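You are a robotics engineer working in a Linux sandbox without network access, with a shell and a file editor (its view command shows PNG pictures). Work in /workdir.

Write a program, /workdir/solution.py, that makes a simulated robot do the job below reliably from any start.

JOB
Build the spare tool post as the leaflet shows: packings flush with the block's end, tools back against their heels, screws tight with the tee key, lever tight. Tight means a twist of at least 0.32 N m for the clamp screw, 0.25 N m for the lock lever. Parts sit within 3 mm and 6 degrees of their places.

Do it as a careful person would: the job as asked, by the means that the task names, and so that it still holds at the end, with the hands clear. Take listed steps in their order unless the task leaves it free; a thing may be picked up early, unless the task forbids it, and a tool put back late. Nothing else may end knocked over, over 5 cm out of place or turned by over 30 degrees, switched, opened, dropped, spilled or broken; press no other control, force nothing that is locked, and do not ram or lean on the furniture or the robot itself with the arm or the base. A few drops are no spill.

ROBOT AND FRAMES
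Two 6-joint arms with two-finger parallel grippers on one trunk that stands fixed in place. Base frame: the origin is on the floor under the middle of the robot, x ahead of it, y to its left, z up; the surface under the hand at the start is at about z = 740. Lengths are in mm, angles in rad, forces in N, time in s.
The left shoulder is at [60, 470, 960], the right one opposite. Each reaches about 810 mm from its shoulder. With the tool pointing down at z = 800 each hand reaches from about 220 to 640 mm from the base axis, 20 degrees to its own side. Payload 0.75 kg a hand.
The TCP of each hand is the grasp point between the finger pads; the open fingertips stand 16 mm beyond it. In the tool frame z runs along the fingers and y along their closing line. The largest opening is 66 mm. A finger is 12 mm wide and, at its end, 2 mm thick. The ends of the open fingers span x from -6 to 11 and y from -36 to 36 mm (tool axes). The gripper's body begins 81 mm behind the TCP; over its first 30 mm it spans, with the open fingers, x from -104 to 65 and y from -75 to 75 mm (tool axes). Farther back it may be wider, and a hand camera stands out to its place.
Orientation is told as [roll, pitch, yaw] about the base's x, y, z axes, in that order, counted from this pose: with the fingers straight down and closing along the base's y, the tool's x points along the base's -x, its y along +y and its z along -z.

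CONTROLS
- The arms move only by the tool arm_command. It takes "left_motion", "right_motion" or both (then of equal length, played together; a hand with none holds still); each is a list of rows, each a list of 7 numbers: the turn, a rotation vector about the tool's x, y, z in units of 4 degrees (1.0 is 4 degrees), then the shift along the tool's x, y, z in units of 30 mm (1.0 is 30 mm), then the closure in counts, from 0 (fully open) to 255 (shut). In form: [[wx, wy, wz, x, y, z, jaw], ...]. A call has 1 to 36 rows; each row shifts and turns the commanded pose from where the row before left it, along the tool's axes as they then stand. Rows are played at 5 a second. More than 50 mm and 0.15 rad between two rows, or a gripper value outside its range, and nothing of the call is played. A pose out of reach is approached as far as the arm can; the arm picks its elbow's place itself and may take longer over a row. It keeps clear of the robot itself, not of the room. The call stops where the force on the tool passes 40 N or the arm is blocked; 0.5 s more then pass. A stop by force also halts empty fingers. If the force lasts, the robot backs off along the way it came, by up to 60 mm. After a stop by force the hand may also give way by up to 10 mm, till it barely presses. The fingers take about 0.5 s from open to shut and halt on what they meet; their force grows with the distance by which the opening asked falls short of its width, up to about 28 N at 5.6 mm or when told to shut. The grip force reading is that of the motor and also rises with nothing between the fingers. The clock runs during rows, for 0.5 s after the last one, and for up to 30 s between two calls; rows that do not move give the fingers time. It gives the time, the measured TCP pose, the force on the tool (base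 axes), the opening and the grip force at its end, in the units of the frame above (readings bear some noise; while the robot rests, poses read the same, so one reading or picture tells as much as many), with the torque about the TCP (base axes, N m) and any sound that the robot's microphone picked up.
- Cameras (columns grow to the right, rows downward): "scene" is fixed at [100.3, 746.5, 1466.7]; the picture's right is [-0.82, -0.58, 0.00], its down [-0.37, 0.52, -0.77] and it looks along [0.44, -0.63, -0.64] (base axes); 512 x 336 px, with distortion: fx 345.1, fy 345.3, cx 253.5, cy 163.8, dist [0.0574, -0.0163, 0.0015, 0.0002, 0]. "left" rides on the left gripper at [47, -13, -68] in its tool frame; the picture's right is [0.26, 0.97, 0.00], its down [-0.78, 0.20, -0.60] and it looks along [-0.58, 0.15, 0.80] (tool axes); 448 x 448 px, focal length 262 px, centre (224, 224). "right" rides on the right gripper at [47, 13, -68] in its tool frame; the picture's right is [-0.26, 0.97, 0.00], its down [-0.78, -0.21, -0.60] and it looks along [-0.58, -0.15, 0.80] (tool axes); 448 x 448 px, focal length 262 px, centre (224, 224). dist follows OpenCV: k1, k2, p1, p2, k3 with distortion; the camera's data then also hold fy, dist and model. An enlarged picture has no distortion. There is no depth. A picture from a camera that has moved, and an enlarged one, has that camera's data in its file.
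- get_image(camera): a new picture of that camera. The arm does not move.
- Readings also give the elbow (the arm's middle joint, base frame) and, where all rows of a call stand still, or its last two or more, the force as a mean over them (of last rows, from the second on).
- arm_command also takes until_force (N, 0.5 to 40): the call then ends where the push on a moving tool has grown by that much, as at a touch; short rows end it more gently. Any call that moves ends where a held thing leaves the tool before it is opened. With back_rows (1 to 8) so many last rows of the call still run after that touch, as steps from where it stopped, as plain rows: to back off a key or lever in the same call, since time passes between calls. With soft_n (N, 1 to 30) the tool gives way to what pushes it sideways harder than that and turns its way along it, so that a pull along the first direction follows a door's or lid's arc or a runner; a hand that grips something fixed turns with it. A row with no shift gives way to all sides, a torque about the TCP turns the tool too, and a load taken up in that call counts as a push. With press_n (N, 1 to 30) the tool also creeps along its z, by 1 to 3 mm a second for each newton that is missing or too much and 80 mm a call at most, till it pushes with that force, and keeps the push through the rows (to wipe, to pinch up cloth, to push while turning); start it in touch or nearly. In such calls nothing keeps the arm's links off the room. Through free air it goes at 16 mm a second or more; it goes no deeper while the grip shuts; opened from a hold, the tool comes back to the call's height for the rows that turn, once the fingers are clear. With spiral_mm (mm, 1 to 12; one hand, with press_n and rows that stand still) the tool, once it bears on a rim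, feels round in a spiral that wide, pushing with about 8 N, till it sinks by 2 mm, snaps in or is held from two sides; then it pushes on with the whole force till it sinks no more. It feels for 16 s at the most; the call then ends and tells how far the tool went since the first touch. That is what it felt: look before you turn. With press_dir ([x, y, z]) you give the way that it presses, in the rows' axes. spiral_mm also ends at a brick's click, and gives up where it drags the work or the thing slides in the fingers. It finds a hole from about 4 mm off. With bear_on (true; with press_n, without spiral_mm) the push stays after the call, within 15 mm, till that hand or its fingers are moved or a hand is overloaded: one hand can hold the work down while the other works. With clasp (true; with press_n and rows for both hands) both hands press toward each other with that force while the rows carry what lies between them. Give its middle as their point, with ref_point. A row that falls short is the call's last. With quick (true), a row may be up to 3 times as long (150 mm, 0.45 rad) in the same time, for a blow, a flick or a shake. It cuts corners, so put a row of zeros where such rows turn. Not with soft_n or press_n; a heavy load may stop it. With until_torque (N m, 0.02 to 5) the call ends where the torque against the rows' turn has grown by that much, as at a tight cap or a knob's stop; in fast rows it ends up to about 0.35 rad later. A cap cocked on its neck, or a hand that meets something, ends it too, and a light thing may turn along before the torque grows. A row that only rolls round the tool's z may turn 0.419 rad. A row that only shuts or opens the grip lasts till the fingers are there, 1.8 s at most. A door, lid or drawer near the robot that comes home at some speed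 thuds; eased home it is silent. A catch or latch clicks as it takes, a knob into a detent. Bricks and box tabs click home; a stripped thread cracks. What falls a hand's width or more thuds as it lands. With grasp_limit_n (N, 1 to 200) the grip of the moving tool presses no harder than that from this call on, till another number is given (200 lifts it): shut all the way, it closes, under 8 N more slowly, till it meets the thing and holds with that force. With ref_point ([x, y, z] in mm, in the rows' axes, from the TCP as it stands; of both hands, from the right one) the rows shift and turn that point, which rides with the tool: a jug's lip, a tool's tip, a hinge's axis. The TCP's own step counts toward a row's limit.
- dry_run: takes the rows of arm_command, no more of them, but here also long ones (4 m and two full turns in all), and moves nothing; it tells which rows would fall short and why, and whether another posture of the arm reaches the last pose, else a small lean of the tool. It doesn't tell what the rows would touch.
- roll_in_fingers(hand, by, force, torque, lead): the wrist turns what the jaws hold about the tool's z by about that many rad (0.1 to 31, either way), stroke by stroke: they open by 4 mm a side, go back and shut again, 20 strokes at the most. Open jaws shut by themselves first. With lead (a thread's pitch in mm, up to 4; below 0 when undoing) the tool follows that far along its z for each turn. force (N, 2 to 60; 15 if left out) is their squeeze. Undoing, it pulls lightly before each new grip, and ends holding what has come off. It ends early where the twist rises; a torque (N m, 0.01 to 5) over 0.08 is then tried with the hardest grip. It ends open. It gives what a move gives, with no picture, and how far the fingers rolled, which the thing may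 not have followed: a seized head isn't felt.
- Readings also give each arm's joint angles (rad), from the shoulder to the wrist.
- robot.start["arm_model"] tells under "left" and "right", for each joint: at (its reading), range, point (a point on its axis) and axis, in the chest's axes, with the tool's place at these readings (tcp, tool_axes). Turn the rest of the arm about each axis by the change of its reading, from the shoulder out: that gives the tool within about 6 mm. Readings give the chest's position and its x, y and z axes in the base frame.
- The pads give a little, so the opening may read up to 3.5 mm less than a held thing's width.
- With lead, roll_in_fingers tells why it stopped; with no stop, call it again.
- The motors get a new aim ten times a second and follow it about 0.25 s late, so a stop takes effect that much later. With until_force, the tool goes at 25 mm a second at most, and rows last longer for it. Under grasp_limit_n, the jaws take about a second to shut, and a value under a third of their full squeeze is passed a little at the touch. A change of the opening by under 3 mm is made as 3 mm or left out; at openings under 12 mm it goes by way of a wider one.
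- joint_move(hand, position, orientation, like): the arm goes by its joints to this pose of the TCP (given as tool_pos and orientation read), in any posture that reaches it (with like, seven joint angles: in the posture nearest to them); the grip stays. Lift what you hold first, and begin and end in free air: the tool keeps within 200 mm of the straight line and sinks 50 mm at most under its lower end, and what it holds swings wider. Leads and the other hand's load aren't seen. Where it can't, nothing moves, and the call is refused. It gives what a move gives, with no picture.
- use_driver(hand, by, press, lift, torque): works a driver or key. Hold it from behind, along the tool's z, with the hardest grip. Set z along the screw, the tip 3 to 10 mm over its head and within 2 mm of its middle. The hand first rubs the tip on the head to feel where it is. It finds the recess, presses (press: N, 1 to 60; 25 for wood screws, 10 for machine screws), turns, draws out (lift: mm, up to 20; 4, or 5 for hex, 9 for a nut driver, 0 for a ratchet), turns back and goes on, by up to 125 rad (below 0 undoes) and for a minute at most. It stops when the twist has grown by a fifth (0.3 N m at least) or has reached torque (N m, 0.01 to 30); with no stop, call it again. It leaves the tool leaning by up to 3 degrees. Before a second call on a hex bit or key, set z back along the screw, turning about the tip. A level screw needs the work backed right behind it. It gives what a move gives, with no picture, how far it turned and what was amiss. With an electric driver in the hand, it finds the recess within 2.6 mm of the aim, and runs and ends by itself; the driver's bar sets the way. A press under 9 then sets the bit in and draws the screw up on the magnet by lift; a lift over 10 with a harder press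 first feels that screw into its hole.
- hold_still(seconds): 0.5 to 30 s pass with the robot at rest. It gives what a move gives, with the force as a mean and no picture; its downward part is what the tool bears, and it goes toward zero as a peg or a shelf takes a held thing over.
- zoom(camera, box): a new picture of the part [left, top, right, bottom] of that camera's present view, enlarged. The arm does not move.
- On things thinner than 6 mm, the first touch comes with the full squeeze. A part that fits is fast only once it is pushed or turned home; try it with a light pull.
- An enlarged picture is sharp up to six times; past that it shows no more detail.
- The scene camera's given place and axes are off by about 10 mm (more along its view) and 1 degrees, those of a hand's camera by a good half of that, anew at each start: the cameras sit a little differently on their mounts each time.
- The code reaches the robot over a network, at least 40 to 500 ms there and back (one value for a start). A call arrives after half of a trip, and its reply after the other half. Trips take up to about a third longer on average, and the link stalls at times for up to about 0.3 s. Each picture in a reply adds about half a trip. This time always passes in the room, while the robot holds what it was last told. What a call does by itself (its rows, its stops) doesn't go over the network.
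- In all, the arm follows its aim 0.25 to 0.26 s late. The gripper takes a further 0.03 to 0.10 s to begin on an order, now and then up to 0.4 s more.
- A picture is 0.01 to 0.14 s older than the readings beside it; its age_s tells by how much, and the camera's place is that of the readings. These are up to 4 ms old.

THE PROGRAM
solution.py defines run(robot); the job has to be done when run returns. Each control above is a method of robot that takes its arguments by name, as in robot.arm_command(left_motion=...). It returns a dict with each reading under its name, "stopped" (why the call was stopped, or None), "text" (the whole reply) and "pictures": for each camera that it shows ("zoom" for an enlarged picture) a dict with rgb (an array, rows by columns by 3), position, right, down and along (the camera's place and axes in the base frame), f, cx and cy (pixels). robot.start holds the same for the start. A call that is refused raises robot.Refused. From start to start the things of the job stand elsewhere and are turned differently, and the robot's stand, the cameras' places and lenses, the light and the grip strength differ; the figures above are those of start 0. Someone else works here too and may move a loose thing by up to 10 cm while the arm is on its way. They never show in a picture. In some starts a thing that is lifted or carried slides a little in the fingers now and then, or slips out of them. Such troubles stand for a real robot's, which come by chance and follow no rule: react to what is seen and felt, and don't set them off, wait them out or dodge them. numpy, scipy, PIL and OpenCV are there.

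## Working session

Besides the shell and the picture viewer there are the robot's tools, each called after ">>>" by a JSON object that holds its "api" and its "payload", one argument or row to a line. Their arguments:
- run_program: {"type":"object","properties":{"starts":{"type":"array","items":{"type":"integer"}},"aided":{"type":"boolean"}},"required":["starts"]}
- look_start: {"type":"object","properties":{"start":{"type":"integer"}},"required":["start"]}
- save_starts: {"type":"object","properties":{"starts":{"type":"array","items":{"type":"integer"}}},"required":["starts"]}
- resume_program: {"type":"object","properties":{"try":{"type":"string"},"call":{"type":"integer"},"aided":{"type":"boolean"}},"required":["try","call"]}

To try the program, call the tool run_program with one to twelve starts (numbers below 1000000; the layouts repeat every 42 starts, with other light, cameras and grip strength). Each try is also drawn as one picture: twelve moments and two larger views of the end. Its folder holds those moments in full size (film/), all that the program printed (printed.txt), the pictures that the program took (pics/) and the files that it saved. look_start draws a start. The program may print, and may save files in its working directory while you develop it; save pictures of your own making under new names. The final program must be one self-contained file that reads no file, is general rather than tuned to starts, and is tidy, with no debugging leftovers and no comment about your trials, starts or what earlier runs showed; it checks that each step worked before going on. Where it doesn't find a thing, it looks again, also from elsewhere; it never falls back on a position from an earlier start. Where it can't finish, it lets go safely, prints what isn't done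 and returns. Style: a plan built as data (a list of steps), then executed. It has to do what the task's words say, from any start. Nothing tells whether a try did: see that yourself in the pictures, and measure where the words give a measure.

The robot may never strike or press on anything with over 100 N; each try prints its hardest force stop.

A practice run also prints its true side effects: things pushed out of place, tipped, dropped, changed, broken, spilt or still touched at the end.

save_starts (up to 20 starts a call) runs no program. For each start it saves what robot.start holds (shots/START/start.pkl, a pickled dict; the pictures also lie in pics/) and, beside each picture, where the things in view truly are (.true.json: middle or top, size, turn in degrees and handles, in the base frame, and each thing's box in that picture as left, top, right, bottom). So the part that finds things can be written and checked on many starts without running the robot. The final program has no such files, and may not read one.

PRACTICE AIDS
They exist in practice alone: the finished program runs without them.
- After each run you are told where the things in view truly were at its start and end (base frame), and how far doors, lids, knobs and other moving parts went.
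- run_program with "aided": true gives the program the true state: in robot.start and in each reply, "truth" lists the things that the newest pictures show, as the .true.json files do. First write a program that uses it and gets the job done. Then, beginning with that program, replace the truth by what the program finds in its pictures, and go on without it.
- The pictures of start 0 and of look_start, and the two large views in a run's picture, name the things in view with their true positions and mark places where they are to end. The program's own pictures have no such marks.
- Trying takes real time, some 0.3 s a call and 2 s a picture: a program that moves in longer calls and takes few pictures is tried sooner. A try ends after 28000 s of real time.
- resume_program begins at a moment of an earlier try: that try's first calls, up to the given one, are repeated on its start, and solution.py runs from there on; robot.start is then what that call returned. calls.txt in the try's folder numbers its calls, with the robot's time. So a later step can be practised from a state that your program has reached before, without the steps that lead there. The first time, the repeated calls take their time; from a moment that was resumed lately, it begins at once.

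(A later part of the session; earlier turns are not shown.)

View /workdir/runs/060_start10/film.png

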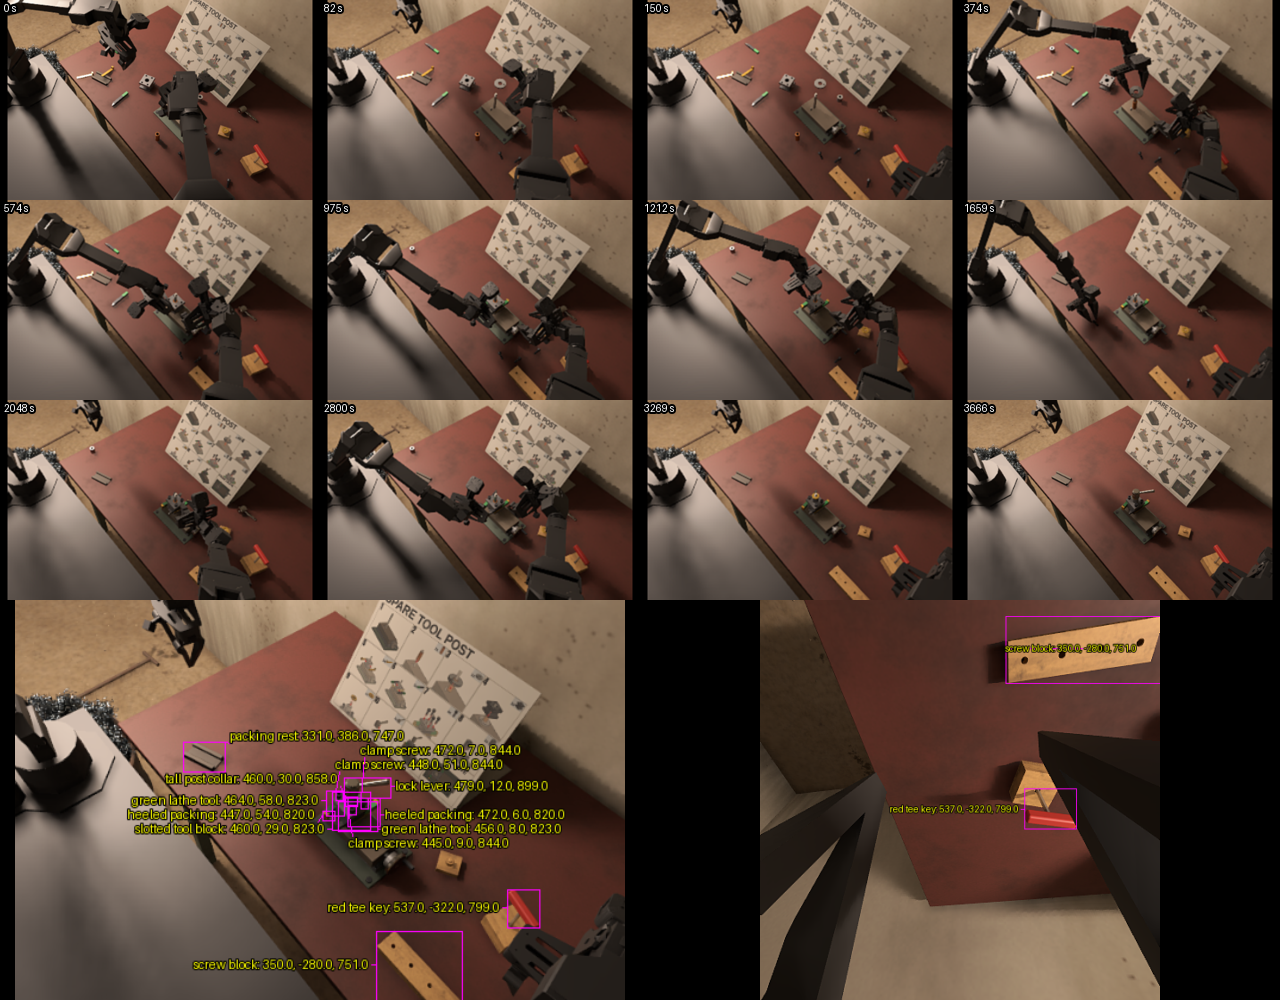

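```bash
cd /workdir && wc -l src/*.py && cat src/9_turn.py src/9_zplan.py
```

```text
   150 src/1_math.py
   287 src/2_vision.py
   155 src/3_parts.py
   138 src/4_find.py
   260 src/5_arm.py
   270 src/6_cell.py
   177 src/7_grasp.py
   419 src/8_handle.py
   358 src/9_turn.py
   173 src/9_zplan.py
   102 src/dev.py
  2489 total


# ---------------------------------------------------------------- screws

PITCH, LEAD_IN, SCREW_TRAVEL = 1.25, 6.6, 14.5
AJAR = 20


def start_thread(cell, kind, number, base, hole, lead_in):
    """Stands a screw or the lever in the plain mouth of its thread, and gives it a first part of a turn."""
    mouth, angles = base.pose @ at(*hole - lead_in * Z), np.arange(1, 5) * 12 * DEG
    arm, T = fetch(cell, locate(cell, kind), lambda t: [Stance(cell, t, mouth, [at(z=16), *swept(mouth, angles[:2])], turns(36))])
    thing, turn = arm.held, pose(inv(base.pose) @ T)

    def over(height):
        return base.pose @ at(*hole + height * Z) @ turn

    def free(U):
        return arm.leeway(U) > 0 and room(gripper_shape(round(arm.width + SPARE)), U, cell.obstacles()) > 0.8

    cell.travel(arm, over(16) @ inv(thing.in_hand))
    for _ in range(6):
        gauge(cell, arm, thing, base)
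        off = gap(over(3), thing.pose)
        say('   over', off[:3] / DEG, off[3:])
        bring(arm, over(3))
        if length(off[3:5]) > 2.5 or length(off[:3]) > 3 * DEG:
            continue
        for height in (-2, -lead_in - 1):
            arm.glide(over(height) @ inv(thing.in_hand), step=2, free=False)
            arm.settle(over(height) @ inv(thing.in_hand), thing.in_hand[:3, 3], 0.8, 1.6, tries=2, free=False)
        gauge(cell, arm, thing, base)
        say('   in', G(thing.pose, over(0)))
        if apply(inv(over(0)), thing.pose[:3, 3])[2] < 1.8 - lead_in:
            way = [over(-lead_in - 2) @ rz(-angle) @ inv(thing.in_hand) for angle in (0, *angles)]
            arm.glide(way[0], *itertools.takewhile(free, way[1:]), free=False)
            thing.mounted, cell.fitted[kind, number] = True, thing
            let_go(arm, 20)
            gauge(cell, arm, thing, base)
            say('   started', G(thing.pose, over(0)), tr(kind, thing.middle, 40))
            return
        bring(arm, over(5))
    raise Trouble(f'the {kind} does not go onto its thread')


def plan_strokes(cell, screw, head, sinking):
    """The arm, the tool pose at the start of the best stroke of the wrist round a head, and that stroke's angle."""
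    rolls, points, best = np.arange(-160, 161, 10) * DEG, cell.obstacles(screw), (0, None)
    points = points[(length(points - head) < 190) & (points[:, 2] > head[2] - 22)]
    for tilt, arm, swing in itertools.product(np.arange(5, 46, 5) * DEG, cell.arms, np.arange(-60, 61, 20) * DEG):
        T, worth = at(*head) @ tool_axes(arm.azimuth(head) + swing, tilt) @ at(z=-12.5), 1 - tilt / 2
        if 0.1 * worth < best[0] or arm.leeway(T) < 0.05 or arm.joints(T)[2] < 0.85:
            continue
        rolled = T @ np.array([rz(roll) for roll in rolls])
        fine = (arm.leeway(rolled) > 0.05) & (abs(rolled[:, 2, 1]) < 0.58)
        for z in (-sinking, 0):
            fine[fine] = [room(gripper_shape(AJAR), at(z=z) @ U, points) > 2.8 for U in rolled[fine]]
        turned = np.unwrap(heading(rolled[:, :3, 1].T))
        for first, span in itertools.product(range(len(rolls)), range(2, 15)):
            gain = (turned[first] - turned[min(first + span, len(rolls) - 1)]) / (span + 12) * worth
            if gain > best[0] and first + span < len(rolls) and fine[first:first + span + 1].all():
                best = gain, (arm, rolled[first], rolls[span] - rolls[0])
    if best[1] is None:
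        raise Trouble('no hand can turn the screw')
    return best[1]


def twirl(cell, screw, head, sinking, more):
    """Turns a head with strokes of the wrist while it sinks by so much, and on for some more mm of thread."""
    arm, T, span = plan_strokes(cell, screw, head, sinking)
    say('   strokes', arm.side, round(180 - lean(T) / DEG), round(span / DEG), arm.joints(T))
    cell.travel(arm, T @ rz(span / 2) @ at(z=-40), AJAR)
    arm.glide(T @ rz(span / 2) @ at(z=-8), step=8)
    arm.settle(T @ rz(span / 2), 12.5 * Z, 0.7, 1.0)
    arm.roll(-span / 2)
    arm.send()
    for sunk in np.arange(0, sinking + more, 0.75 * span * PITCH / (2 * np.pi)):
        start = at(z=-min(sunk, sinking)) @ T
        arm.settle(start, 12.5 * Z, 0.9, 1.0, tries=2)
        for opening, angle in ((0, span), (AJAR, -span)):
            arm.set_jaw(opening)
            arm.queue(arm.command)
            arm.roll(angle)
        try:
            arm.send(grasp_limit_n=8)
        except Slip:
            arm.grip(AJAR)
            arm.glide(start)
    arm.glide(arm.pose @ at(z=-40), free=False)
    return arm


def run_down(cell, screw, hole):
    """Turns a screw with the fingers until it stands on the tool."""
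    block, last = cell.block, False
    for _ in range(10):
        left = apply(inv(block.pose), screw.pose[:3, 3])[2] - hole[2] + SCREW_TRAVEL
        say('   ran', round(left, 2), tr('screw', screw.middle), parts())
        if last and left < 0.45:
            return
        last = left < 2
        sinking = max(left, 0) if last else 0.58 * left
        head = apply(block.pose, hole + (27 - SCREW_TRAVEL + max(left, 0)) * Z)
        arm = twirl(cell, screw, head, sinking, 0.6 * last)
        gauge(cell, arm, screw, block, [screw.pose @ at(z=-sinking * k) for k in (0.5, 1)])
    raise Trouble('the screw does not run down')


# ---------------------------------------------------------------- the key

SOCKET = Shape().line(*3.53 * circle(6), 3.53 * X)
HEAD_TOP = (30 - SCREW_TRAVEL) * Z
SEARCH = np.concatenate([[0 * X], circle(6), 1.7 * circle(12)[1::2], 2 * circle(6), 2.8 * circle(18)])
SCREW_TWIST, PRIED, BACKLASH = 0.9, 2.0, 12 * DEG


def find_socket(cell, number):
    """Notes how the hexagon in a screw's head is turned in the block, by a look from above."""
    block, hole = cell.block, SCREW_HOLES[number]
    top = apply(block.pose, hole + HEAD_TOP)
    for arm in cell.arms:
        if arm.held:
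            cell.travel(arm, cell.home(arm))
    arm = cell.nearest_arm(top)
    for swing in (0, 0.6, -0.6):
        if cell.look_from_above(arm, top, 170, swing):
            view = cell.view(arm, np.concatenate([apply(block.pose, block.shape.corners), [top]]), 1.0)
            view.target = top
            anchor(cell, [view], cell.slide)
            if remeasure(cell, [view], block):
                anchor(cell, [view], block)
            view.blockers = view.hands + [(cell.slide.shape, cell.slide.pose)]
            starts = [view.slid(SOCKET, block.pose @ at(*hole + HEAD_TOP) @ rz(a * DEG), 12) for a in range(0, 60, 10)]
            fit = max((refine(SOCKET, T, belief((0.1, 0.1, 5), 0.5), [view], (5, 3, 2, 1.3, 1)) for T in starts),
                      key=lambda f: f.score)
            say('   socket', round(fit.score, 2), fit.points, P(inv(block.pose) @ fit.pose), ktr(top))
            if fit.score > 0.75 and fit.points >= 9:
                cell.sockets[number] = heading((inv(block.pose) @ fit.pose)[:3, 0])
                return
    raise Trouble('the socket of the screw is not seen')


def swing(arm, place, G):
    """The widest range of yaws through which an arm can turn the upright key with the grasp G."""
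    T = at(*place) @ np.array(turns(72) * 2) @ G
    q = inverse(arm.side, T)
    fine = (arm.leeway(T) > 0.02) & (abs(q - np.roll(q, 1, 0)).max(1) < 0.5)
    runs = np.array(list(itertools.accumulate(fine, lambda n, f: (n + 1) * f, initial=0)))
    return (runs.argmax() - np.array([runs.max(), 1])) * 5 * DEG


def take_key(cell, costs):
    """Takes the key and passes it on until it is held in a way that has a finite cost."""
    key, widths = locate(cell, 'key'), grasps('key')[1]
    start = Stance(cell, key, key.pose)
    arm = take(cell, start, *start.best(np.minimum(costs - costs.min(), np.where(widths < 10, 10, 20))))
    cell.key_yaw = heading(key.pose[:3, 0]) if cell.key_yaw is None else cell.key_yaw
    return regrip(cell, arm, costs)


def key_in_hand(cell, costs):
    holder = next((arm for arm in cell.arms if arm.held), None)
    return regrip(cell, holder, costs) if holder else take_key(cell, costs)


def turning_costs(cell):
    """Finite costs for the arms and the grasps on the key's bar that turn it farthest over all the screws."""
    (G, widths, _), heads = grasps('key'), apply(cell.slide.pose, np.add(SCREW_HOLES, HEAD_TOP + 3 * Z))
    costs = np.full((2, len(G)), np.inf)
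    for (a, arm), g in itertools.product(enumerate(cell.arms), np.flatnonzero(widths > 10)):
        span = min(np.ptp(swing(arm, head, G[g])) for head in heads)
        costs[a, g] = 20 / np.clip(span, 0.1, 2.0)
    say('   spans', 20 / costs.min(1) / DEG)
    return np.where(costs < costs.min() + 1, costs, np.inf)


def sink(arm, aim, spacing):
    """Lowers the key's tip into a hole at aim(), trying all round till it sinks."""
    for offset in spacing * SEARCH:
        T = at(*offset) @ aim()
        bring(arm, at(z=2.5) @ T, sideways=0.4)
        h = gap(arm.pose @ arm.held.in_hand, T)[3:]
        wiggle = [at(z=-7) @ T @ rz(turn * DEG) @ inv(arm.held.in_hand) for turn in (0, 6, -6, 0)]
        for way in (wiggle[:1], wiggle[1:]):
            arm.glide(*way, step=1.5, free=False)
            say('   peck', offset, h, G(arm.pose @ arm.held.in_hand, T))
            if (arm.pose @ arm.held.in_hand)[2, 3] < T[2, 3] - 2.8:
                return T
        draw_out(arm, T @ rz(-6 * DEG), 12 * DEG)
    raise Trouble('the key does not go in')


def draw_out(arm, T, easing):
    """Lifts the key out of a socket at T, turning it back so that it comes free."""
    for low, high in ((0, easing), (easing + 6 * DEG, 0), (-6 * DEG, easing)):
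        way = [at(z=z) @ T @ rz(turn) for z, turn in ((-3, low), (3, (low + high) / 2), (10, high), (10, easing / 2))]
        arm.glide(*[U @ inv(arm.held.in_hand) for U in way], step=3, turn=0.05, free=False)
        arm.check_hold()
        if (arm.pose @ arm.held.in_hand)[2, 3] > T[2, 3] + 5:
            return
        say('   stuck', G(arm.pose @ arm.held.in_hand, T))
    raise Trouble('the key sticks in the socket')


def wrench(arm, T, span):
    """Turns the key on from T in small steps; tells whether its twist has grown so that it pries the fingers."""
    slack, angle, effort = arm.opening, 0.0, 0.0
    while angle < span and effort < 1:
        angle = min(span, angle + (2 if effort > 0.45 else 6) * DEG)
        arm.glide(T @ rz(-angle) @ inv(arm.held.in_hand), free=False)
        effort = max((arm.opening - slack) / PRIED, arm.reply[arm.side + '_ft_torque'][2] / SCREW_TWIST)
        say('      wrench', round(angle / DEG), *FT(arm), arm.opening)
    return effort >= 1


def tighten(cell, number):
    """Turns a screw with the key, which is set in anew after each stroke, until the twist is there."""
    if number not in cell.sockets:
        find_socket(cell, number)
    arm = key_in_hand(cell, turning_costs(cell))
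    key, block, hole, yaw = arm.held, cell.block, SCREW_HOLES[number], cell.sockets.pop(number)

    def aim():
        gauge(cell, arm, key, block)
        say('   ', G(key.pose, block.pose @ place), ktr(key.pose[:3, 3]))
        return block.pose @ place

    for _ in range(10):
        low, high = swing(arm, apply(block.pose, hole + HEAD_TOP), inv(key.in_hand)) - heading(block.pose[:3, 0])
        high = min(high, (low + high) / 2 + 55 * DEG)
        yaw = high - (high - yaw) % (60 * DEG)
        place = at(*hole + HEAD_TOP) @ rz(yaw)
        cell.travel(arm, at(z=10) @ block.pose @ place @ inv(key.in_hand))
        T = sink(arm, aim, 1.2)
        cell.make_room(arm, [arm.joints(T @ rz(-a) @ inv(key.in_hand)) for a in np.linspace(0, yaw - low, 8)])
        tight = wrench(arm, at(z=-7) @ T, yaw - low)
        eased = T @ rz(heading((inv(T) @ arm.pose @ key.in_hand)[:3, 0]) + 8 * DEG * tight)
        draw_out(arm, eased, BACKLASH)
        if tight:
            return
        yaw = heading((inv(block.pose) @ eased)[:3, 0]) + BACKLASH
    raise Trouble('the screw does not get tight')


def stow_key(cell):
    """Stands the key in its block, turned as it was."""
    stand = locate(cell, 'key block')
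    key = next((arm.held for arm in cell.arms if arm.held), None) or locate(cell, 'key')
    away = at(*80 * unit((shoulder('right') - stand.middle) * [1, 1, 0]) + 45 * Z)

    def home():
        return at(*apply(stand.pose, 6 * Z)) @ rz(cell.key_yaw)

    arm = key_in_hand(cell, Stance(cell, key, home(), [at(z=15), at(z=40), away], turns(1)).verified())
    cell.travel(arm, away @ home() @ inv(arm.held.in_hand))
    view = cell.view(arm)
    find_in_hand(arm, [cell.aimed(view, arm.held)])
    guess = cell.aimed(view, stand).slid(stand.shape, stand.pose, 20, level=True)
    if not remeasure(cell, [view], stand, [guess]):
        raise Trouble('the block of the key is not where it was')
    say('   stand', P(stand.pose), P(guess), P(arm.held.pose), ktr())
    cell.travel(arm, at(z=36) @ home() @ inv(arm.held.in_hand))
    T = sink(arm, lambda: at(z=28) @ home(), 1.7)
    arm.glide(at(z=-28) @ T @ inv(arm.held.in_hand), step=4, free=False)
    say('   down', G(arm.pose @ arm.held.in_hand, home()))
    let_go(arm)


def square_block(cell):
    """Turns the block, which the key has swung against its pin, back to the middle of its play."""
    tool, block = cell.fitted['tool', 0], cell.block
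    examine(cell, tool, block)
    for _ in range(3):
        yaw = heading((inv(cell.slide.pose) @ block.pose)[:3, 0])
        say('   yaw', yaw / DEG, parts())
        if abs(yaw) < 2 * DEG:
            return
        before = tool.pose
        arm = shift(cell, tool, *swept(block.pose, [1.3 * yaw]), [cell.fitted['packing', 0]])
        tool.pose = before
        cell.move(block, block.pose @ rz(-yaw))
        gauge(cell, arm, tool, block)
    if abs(heading((inv(cell.slide.pose) @ block.pose)[:3, 0])) > 5.5 * DEG:
        raise Trouble('the block does not stand square')


# ---------------------------------------------------------------- the lever

LEVER_PITCH, LEVER_LEAD_IN, LEVER_SEAT, LEVER_TWIST = 1.5, 4.0, 83.6, 0.85


def crank(cell, lever, count):
    """Pushes the handle round with the shut fingers, for so many turns or until it resists."""
    here = inv(cell.slide.pose) @ lever.pose
    first, height = heading(here[:3, 0]) + 55 * DEG, here[2, 3]

    def pin(axes, angle):
        sunk = max(LEVER_SEAT, height - LEVER_PITCH * angle / (2 * np.pi))
        return at(*apply(cell.slide.pose @ rz(first - angle), (48, 0, sunk + 34.5))) @ axes @ at(-2, 0, 2)

    azimuths = {arm: arm.azimuth(cell.slide.pose[:3, 3]) for arm in cell.arms}
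    options = [(arm, tool_axes(azimuths[arm], tilt * DEG), tilt) for arm in cell.arms for tilt in range(5, 60, 5)]
    cost, arm, axes = min(((strain(arm, [pin(axes, a) for a in np.arange(12) * 30 * DEG]) + tilt / 12, arm, axes)
                           for arm, axes, tilt in options), key=lambda option: option[0])
    if cost == np.inf:
        raise Trouble('no hand can push the lever round')
    cell.travel(arm, pin(axes, 0) @ at(z=-45), 0)
    angles = np.arange(0, 2 * np.pi * count + 55 * DEG, 20 * DEG)
    cell.make_room(arm, [arm.joints(pin(axes, a)) for a in angles[:18]])
    arm.glide(pin(axes, 0), step=8)
    quick = 1 + max(0, int(18 * (height - LEVER_SEAT - 1.0) / LEVER_PITCH))
    for way in [angles[:quick], *angles[quick:, None]]:
        arm.follow([arm.joints(pin(axes, a)) for a in way], free=False)
        lag = gap(pin(axes, way[-1]), arm.pose)[3:]
        say('      crank', round(way[-1] / DEG), lag)
        if length(lag) > 14:
            break
    arm.glide(arm.pose @ at(z=-50), free=False)
    sunk = max(LEVER_SEAT, height - LEVER_PITCH * way[-1] / (2 * np.pi))
    lever.pose = cell.slide.pose @ at(z=sunk) @ rz(first - way[-1])
    gauge(cell, arm, lever, cell.slide, [lever.pose @ turn for turn in turns(18)] + [lever.pose @ at(z=height - sunk)])
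    say('   cranked', P(inv(cell.slide.pose) @ lever.pose), tr('lever', lever.middle, 60))


def run_lever_down(cell, lever):
    for _ in range(5):
        left = apply(inv(cell.slide.pose), lever.pose[:3, 3])[2] - LEVER_SEAT
        if left < 0.7:
            return
        crank(cell, lever, (left + 0.4) / LEVER_PITCH)
    raise Trouble('the lever does not run down')


def tighten_lever(cell):
    """Pulls the handle round, grip after grip, until the twist about the stud is there."""
    lever, by_handle = cell.fitted['lever', 0], np.where(grasps('lever')[1] < 10, 0, np.inf)
    for _ in range(12):
        stances = {span: Stance(cell, lever, lever.pose, swept(lever.pose, np.linspace(0, span * DEG, 5)))
                   for span in (96, 72, 48, 24)}
        span = min(stances, key=lambda span: (stances[span].costs + by_handle).min() + 400 / span)
        a, g = stances[span].best(by_handle)
        arm, angle, twist_felt = cell.arms[a], 0, 0.0
        close_on(cell, arm, lever, lever.pose, g)
        T = lever.pose
        while angle < span and twist_felt < LEVER_TWIST:
            angle += 4 if twist_felt > LEVER_TWIST / 2 else 8
            arm.glide(T @ rz(-angle * DEG) @ inv(lever.in_hand), free=False)
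            force, torque = (np.array(arm.reply[arm.side + reading]) for reading in ('_contact_force', '_ft_torque'))
            twist_felt = torque[2] + np.cross(arm.pose[:3, 3] - T[:3, 3], force)[2] / 1000
            say('      pull', angle, round(twist_felt, 2), G(arm.pose @ lever.in_hand, T @ rz(-angle * DEG)), *FT(arm), arm.opening)
        arm.check_hold()
        let_go(arm)
        lever.pose = T @ rz(heading((inv(T) @ lever.pose)[:3, 0]))
        gauge(cell, arm, lever, cell.slide, [lever.pose @ rz(back * DEG) for back in (10, 20)])
        say('   pulled', P(inv(cell.slide.pose) @ lever.pose), tr('lever', lever.middle, 60))
        if twist_felt >= LEVER_TWIST:
            return
    raise Trouble('the lever does not get tight')


# ---------------------------------------------------------------- the steps of the job

def calibrate(cell):
    cell.sightings.clear()
    for arm in cell.arms:
        cell.find_fingers(arm)
        cell.travel(arm, cell.home(arm))
    for arm in cell.arms:
        cell.calibrate(arm)


def bring_within_reach(cell):
    """Moves the parts that the finished post would shield from both hands."""
    block = cell.slide.pose @ at(z=8)
    post = [Thing('block', block), Thing('collar', block @ at(z=42))]
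    post += [Thing(kind, block @ place @ on) for place in PACKING_PLACES
             for kind, on in (('packing', at()), ('tool', ON_PACKING))]
    for thing in cell.standing():
        if thing.kind in PINCHES and thing.kind != 'key' and length(thing.middle - cell.slide.middle) < 260:
            everything, cell.things = cell.things, [t for t in cell.things if t.kind not in PINCHES] + post
            stances = (Stance(cell, thing, thing.pose, skew=skew * DEG) for skew in (0, 28, -28, 56, -56))
            shielded = not any(stance.is_possible() for stance in stances)
            cell.things = everything
            if shielded and cell.inspect(thing):
                move_aside(cell, thing)


def put_on_stud(cell, kind, base, height, hovers):
    seat, thing = cell.slide.pose @ at(z=height), locate(cell, kind)
    for _ in range(3):
        thing.pose = thing.pose @ max(SYMMETRIES[kind], key=lambda turn: np.trace((thing.pose @ turn)[:3, :3]))
        if length(gap(thing.pose, seat) * [0, 0, 25, 1, 1, 1]) < 4:
            thing.mounted = True
            return
        thing = thread_on(cell, thing, cell.all(base)[0], seat, hovers)
    raise Trouble(f'the {kind} is not on its seat')


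def put_in_slot(cell, kind, slot):
    if kind == 'tool' and ('tool', slot) not in cell.fitted:
        put_in_slot(cell, 'packing', slot)
    if (kind, slot) not in cell.fitted:
        slide_in(cell, kind, slot, *ENTRIES[kind, slot])
    set_right(cell, slot, 1.1)


def put_in_screw(cell, number):
    if ('screw', number) in cell.fitted:
        examine(cell, cell.fitted['screw', number], cell.block)
    else:
        start_thread(cell, 'screw', number, cell.block, SCREW_HOLES[number], LEAD_IN)
    run_down(cell, cell.fitted['screw', number], SCREW_HOLES[number])


def put_on_lever(cell):
    if ('lever', 0) in cell.fitted:
        lever = cell.fitted['lever', 0]
        examine(cell, lever, cell.slide, [lever.pose @ turn for turn in turns(18)])
    else:
        start_thread(cell, 'lever', 0, cell.slide, STUD_TOP * Z, LEVER_LEAD_IN)
    run_lever_down(cell, cell.fitted['lever', 0])


def clear_hands(cell):
    for arm in cell.arms:
        cell.travel(arm, cell.home(arm))


ENTRIES = {('packing', 0): (0, 0, 4), ('packing', 1): (20, 20, 4), ('tool', 0): (2.8, -0.4, 2.3), ('tool', 1): (8, 8, 2.3)}
PLAN = [
    ('calibrate the arms on the slide', calibrate),
    ('find the parts', Cell.survey),
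    ('bring the parts within reach', bring_within_reach),
    ('put the sleeve on', put_on_stud, 'sleeve', 'slide', 0, [STUD_TOP + 3]),
    ('put the ring on', put_on_stud, 'ring', 'sleeve', 0, [STUD_TOP + 4, 51]),
    ('put the block on', put_on_stud, 'block', 'sleeve', 8, [96, 44]),
    *[(f'put {kind} {slot + 1} in', put_in_slot, kind, slot) for kind, slot in ENTRIES],
    *[(f'run screw {number + 1} down', put_in_screw, number) for number in range(4)],
    *[(f'check slot {slot + 1}', set_right, slot, 1.9) for slot in (0, 1)],
    *[(f'look at the socket of screw {number + 1}', find_socket, number) for number in range(4)],
    *[(f'tighten screw {number + 1}', tighten, number) for number in range(4)],
    ('put the key back', stow_key),
    ('square the block', square_block),
    ('put the collar on', put_on_stud, 'collar', 'slide', 50.3, [STUD_TOP - 47]),
    ('put the washer on', put_on_stud, 'washer', 'slide', 78.6, [STUD_TOP - 75]),
    ('run the lever down', put_on_lever),
    ('tighten the lever', tighten_lever),
    ('take the hands away', clear_hands),
]
ATTEMPTS = 4


def back_out(cell, arm):
    """Frees a hand, and what it holds, from whatever they are close to."""
    arm.rows, points = [], cell.obstacles()
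    if not arm.held:
        arm.grip(arm.opening + 6 * (arm.jaw > 250 and arm.opening > 2))
    load = room(arm.held.shape, arm.pose @ arm.held.in_hand, points) if arm.held else np.inf
    if min(load, room(gripper_shape(round(arm.opening)), arm.pose, points)) < 8:
        way_out = at(z=LOOK) @ arm.pose if arm.way_out is None else arm.way_out
        arm.glide(way_out if arm.held else arm.pose @ at(z=-LOOK), step=6, free=False)


def lay_down(cell, arm):
    """Lays the held thing on the table: as it is meant to rest if the grasp allows that, else as it is held."""
    thing, points = arm.held, cell.obstacles()
    as_held = resting(thing.kind, pose(arm.pose @ thing.in_hand))
    for places in ([T @ turn for T in resting_poses(cell, thing) for turn in SYMMETRIES.get(thing.kind, turns(1))],
                   [at(*spot) @ turn @ as_held for spot in free_spots(cell, thing) for turn in turns(12)]):
        tools = np.array(places) @ inv(thing.in_hand)
        costs = strain(arm, [tools, at(z=30) @ tools])
        for T in tools[costs.argsort()[:min(100, (costs < np.inf).sum())]]:
            if room(gripper_shape(round(arm.width + SPARE)), T, points) > 0.5:
                cell.travel(arm, at(z=30) @ T)
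                arm.glide(T, step=6, free=False)
                return let_go(arm)
    raise Trouble(f'there is no place to lay the {thing.kind} down')


def recover(cell, keep_key):
    """Brings both arms back to where any step can begin."""
    for arm in cell.arms:
        if arm.held and arm.held.mounted or arm.held and arm.held is arm.twin.held:
            let_go(arm)
        back_out(cell, arm)
    for arm in cell.arms:
        if arm.held and arm.held.kind != 'key':
            lay_down(cell, arm)
        elif arm.held and not keep_key:
            stow_key(cell)
    for arm in cell.arms:
        if not arm.held:
            cell.travel(arm, cell.home(arm))


def attempt(robot, action, *arguments):
    """Tells whether an action went through; prints the reason if not."""
    try:
        action(*arguments)
        return True
    except (Trouble, robot.Refused) as trouble:
        print(f'{trouble}')
        say('   TROUBLE', traceback.format_exc())
        return False


def release(cell):
    for arm in cell.arms:
        if arm.held:
            arm.rows = []
            let_go(arm)


def execute(robot, cell, plan):
    for number, (name, action, *arguments) in enumerate(plan):
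        say('#####', name)
        for tries_left in reversed(range(ATTEMPTS)):
            if attempt(robot, action, cell, *arguments):
                break
            if not any(attempt(robot, recover, cell, tries_left > 0) for _ in range(3)):
                attempt(robot, release, cell)
                attempt(robot, recover, cell, False)
        else:
            print('Not done:', '; '.join(step[0] for step in plan[number:]))
            return
        keep(cell, PLAN.index(plan[number]))
    print('The tool post is built.')


def run(robot):
    execute(robot, Cell(robot), PLAN)
```

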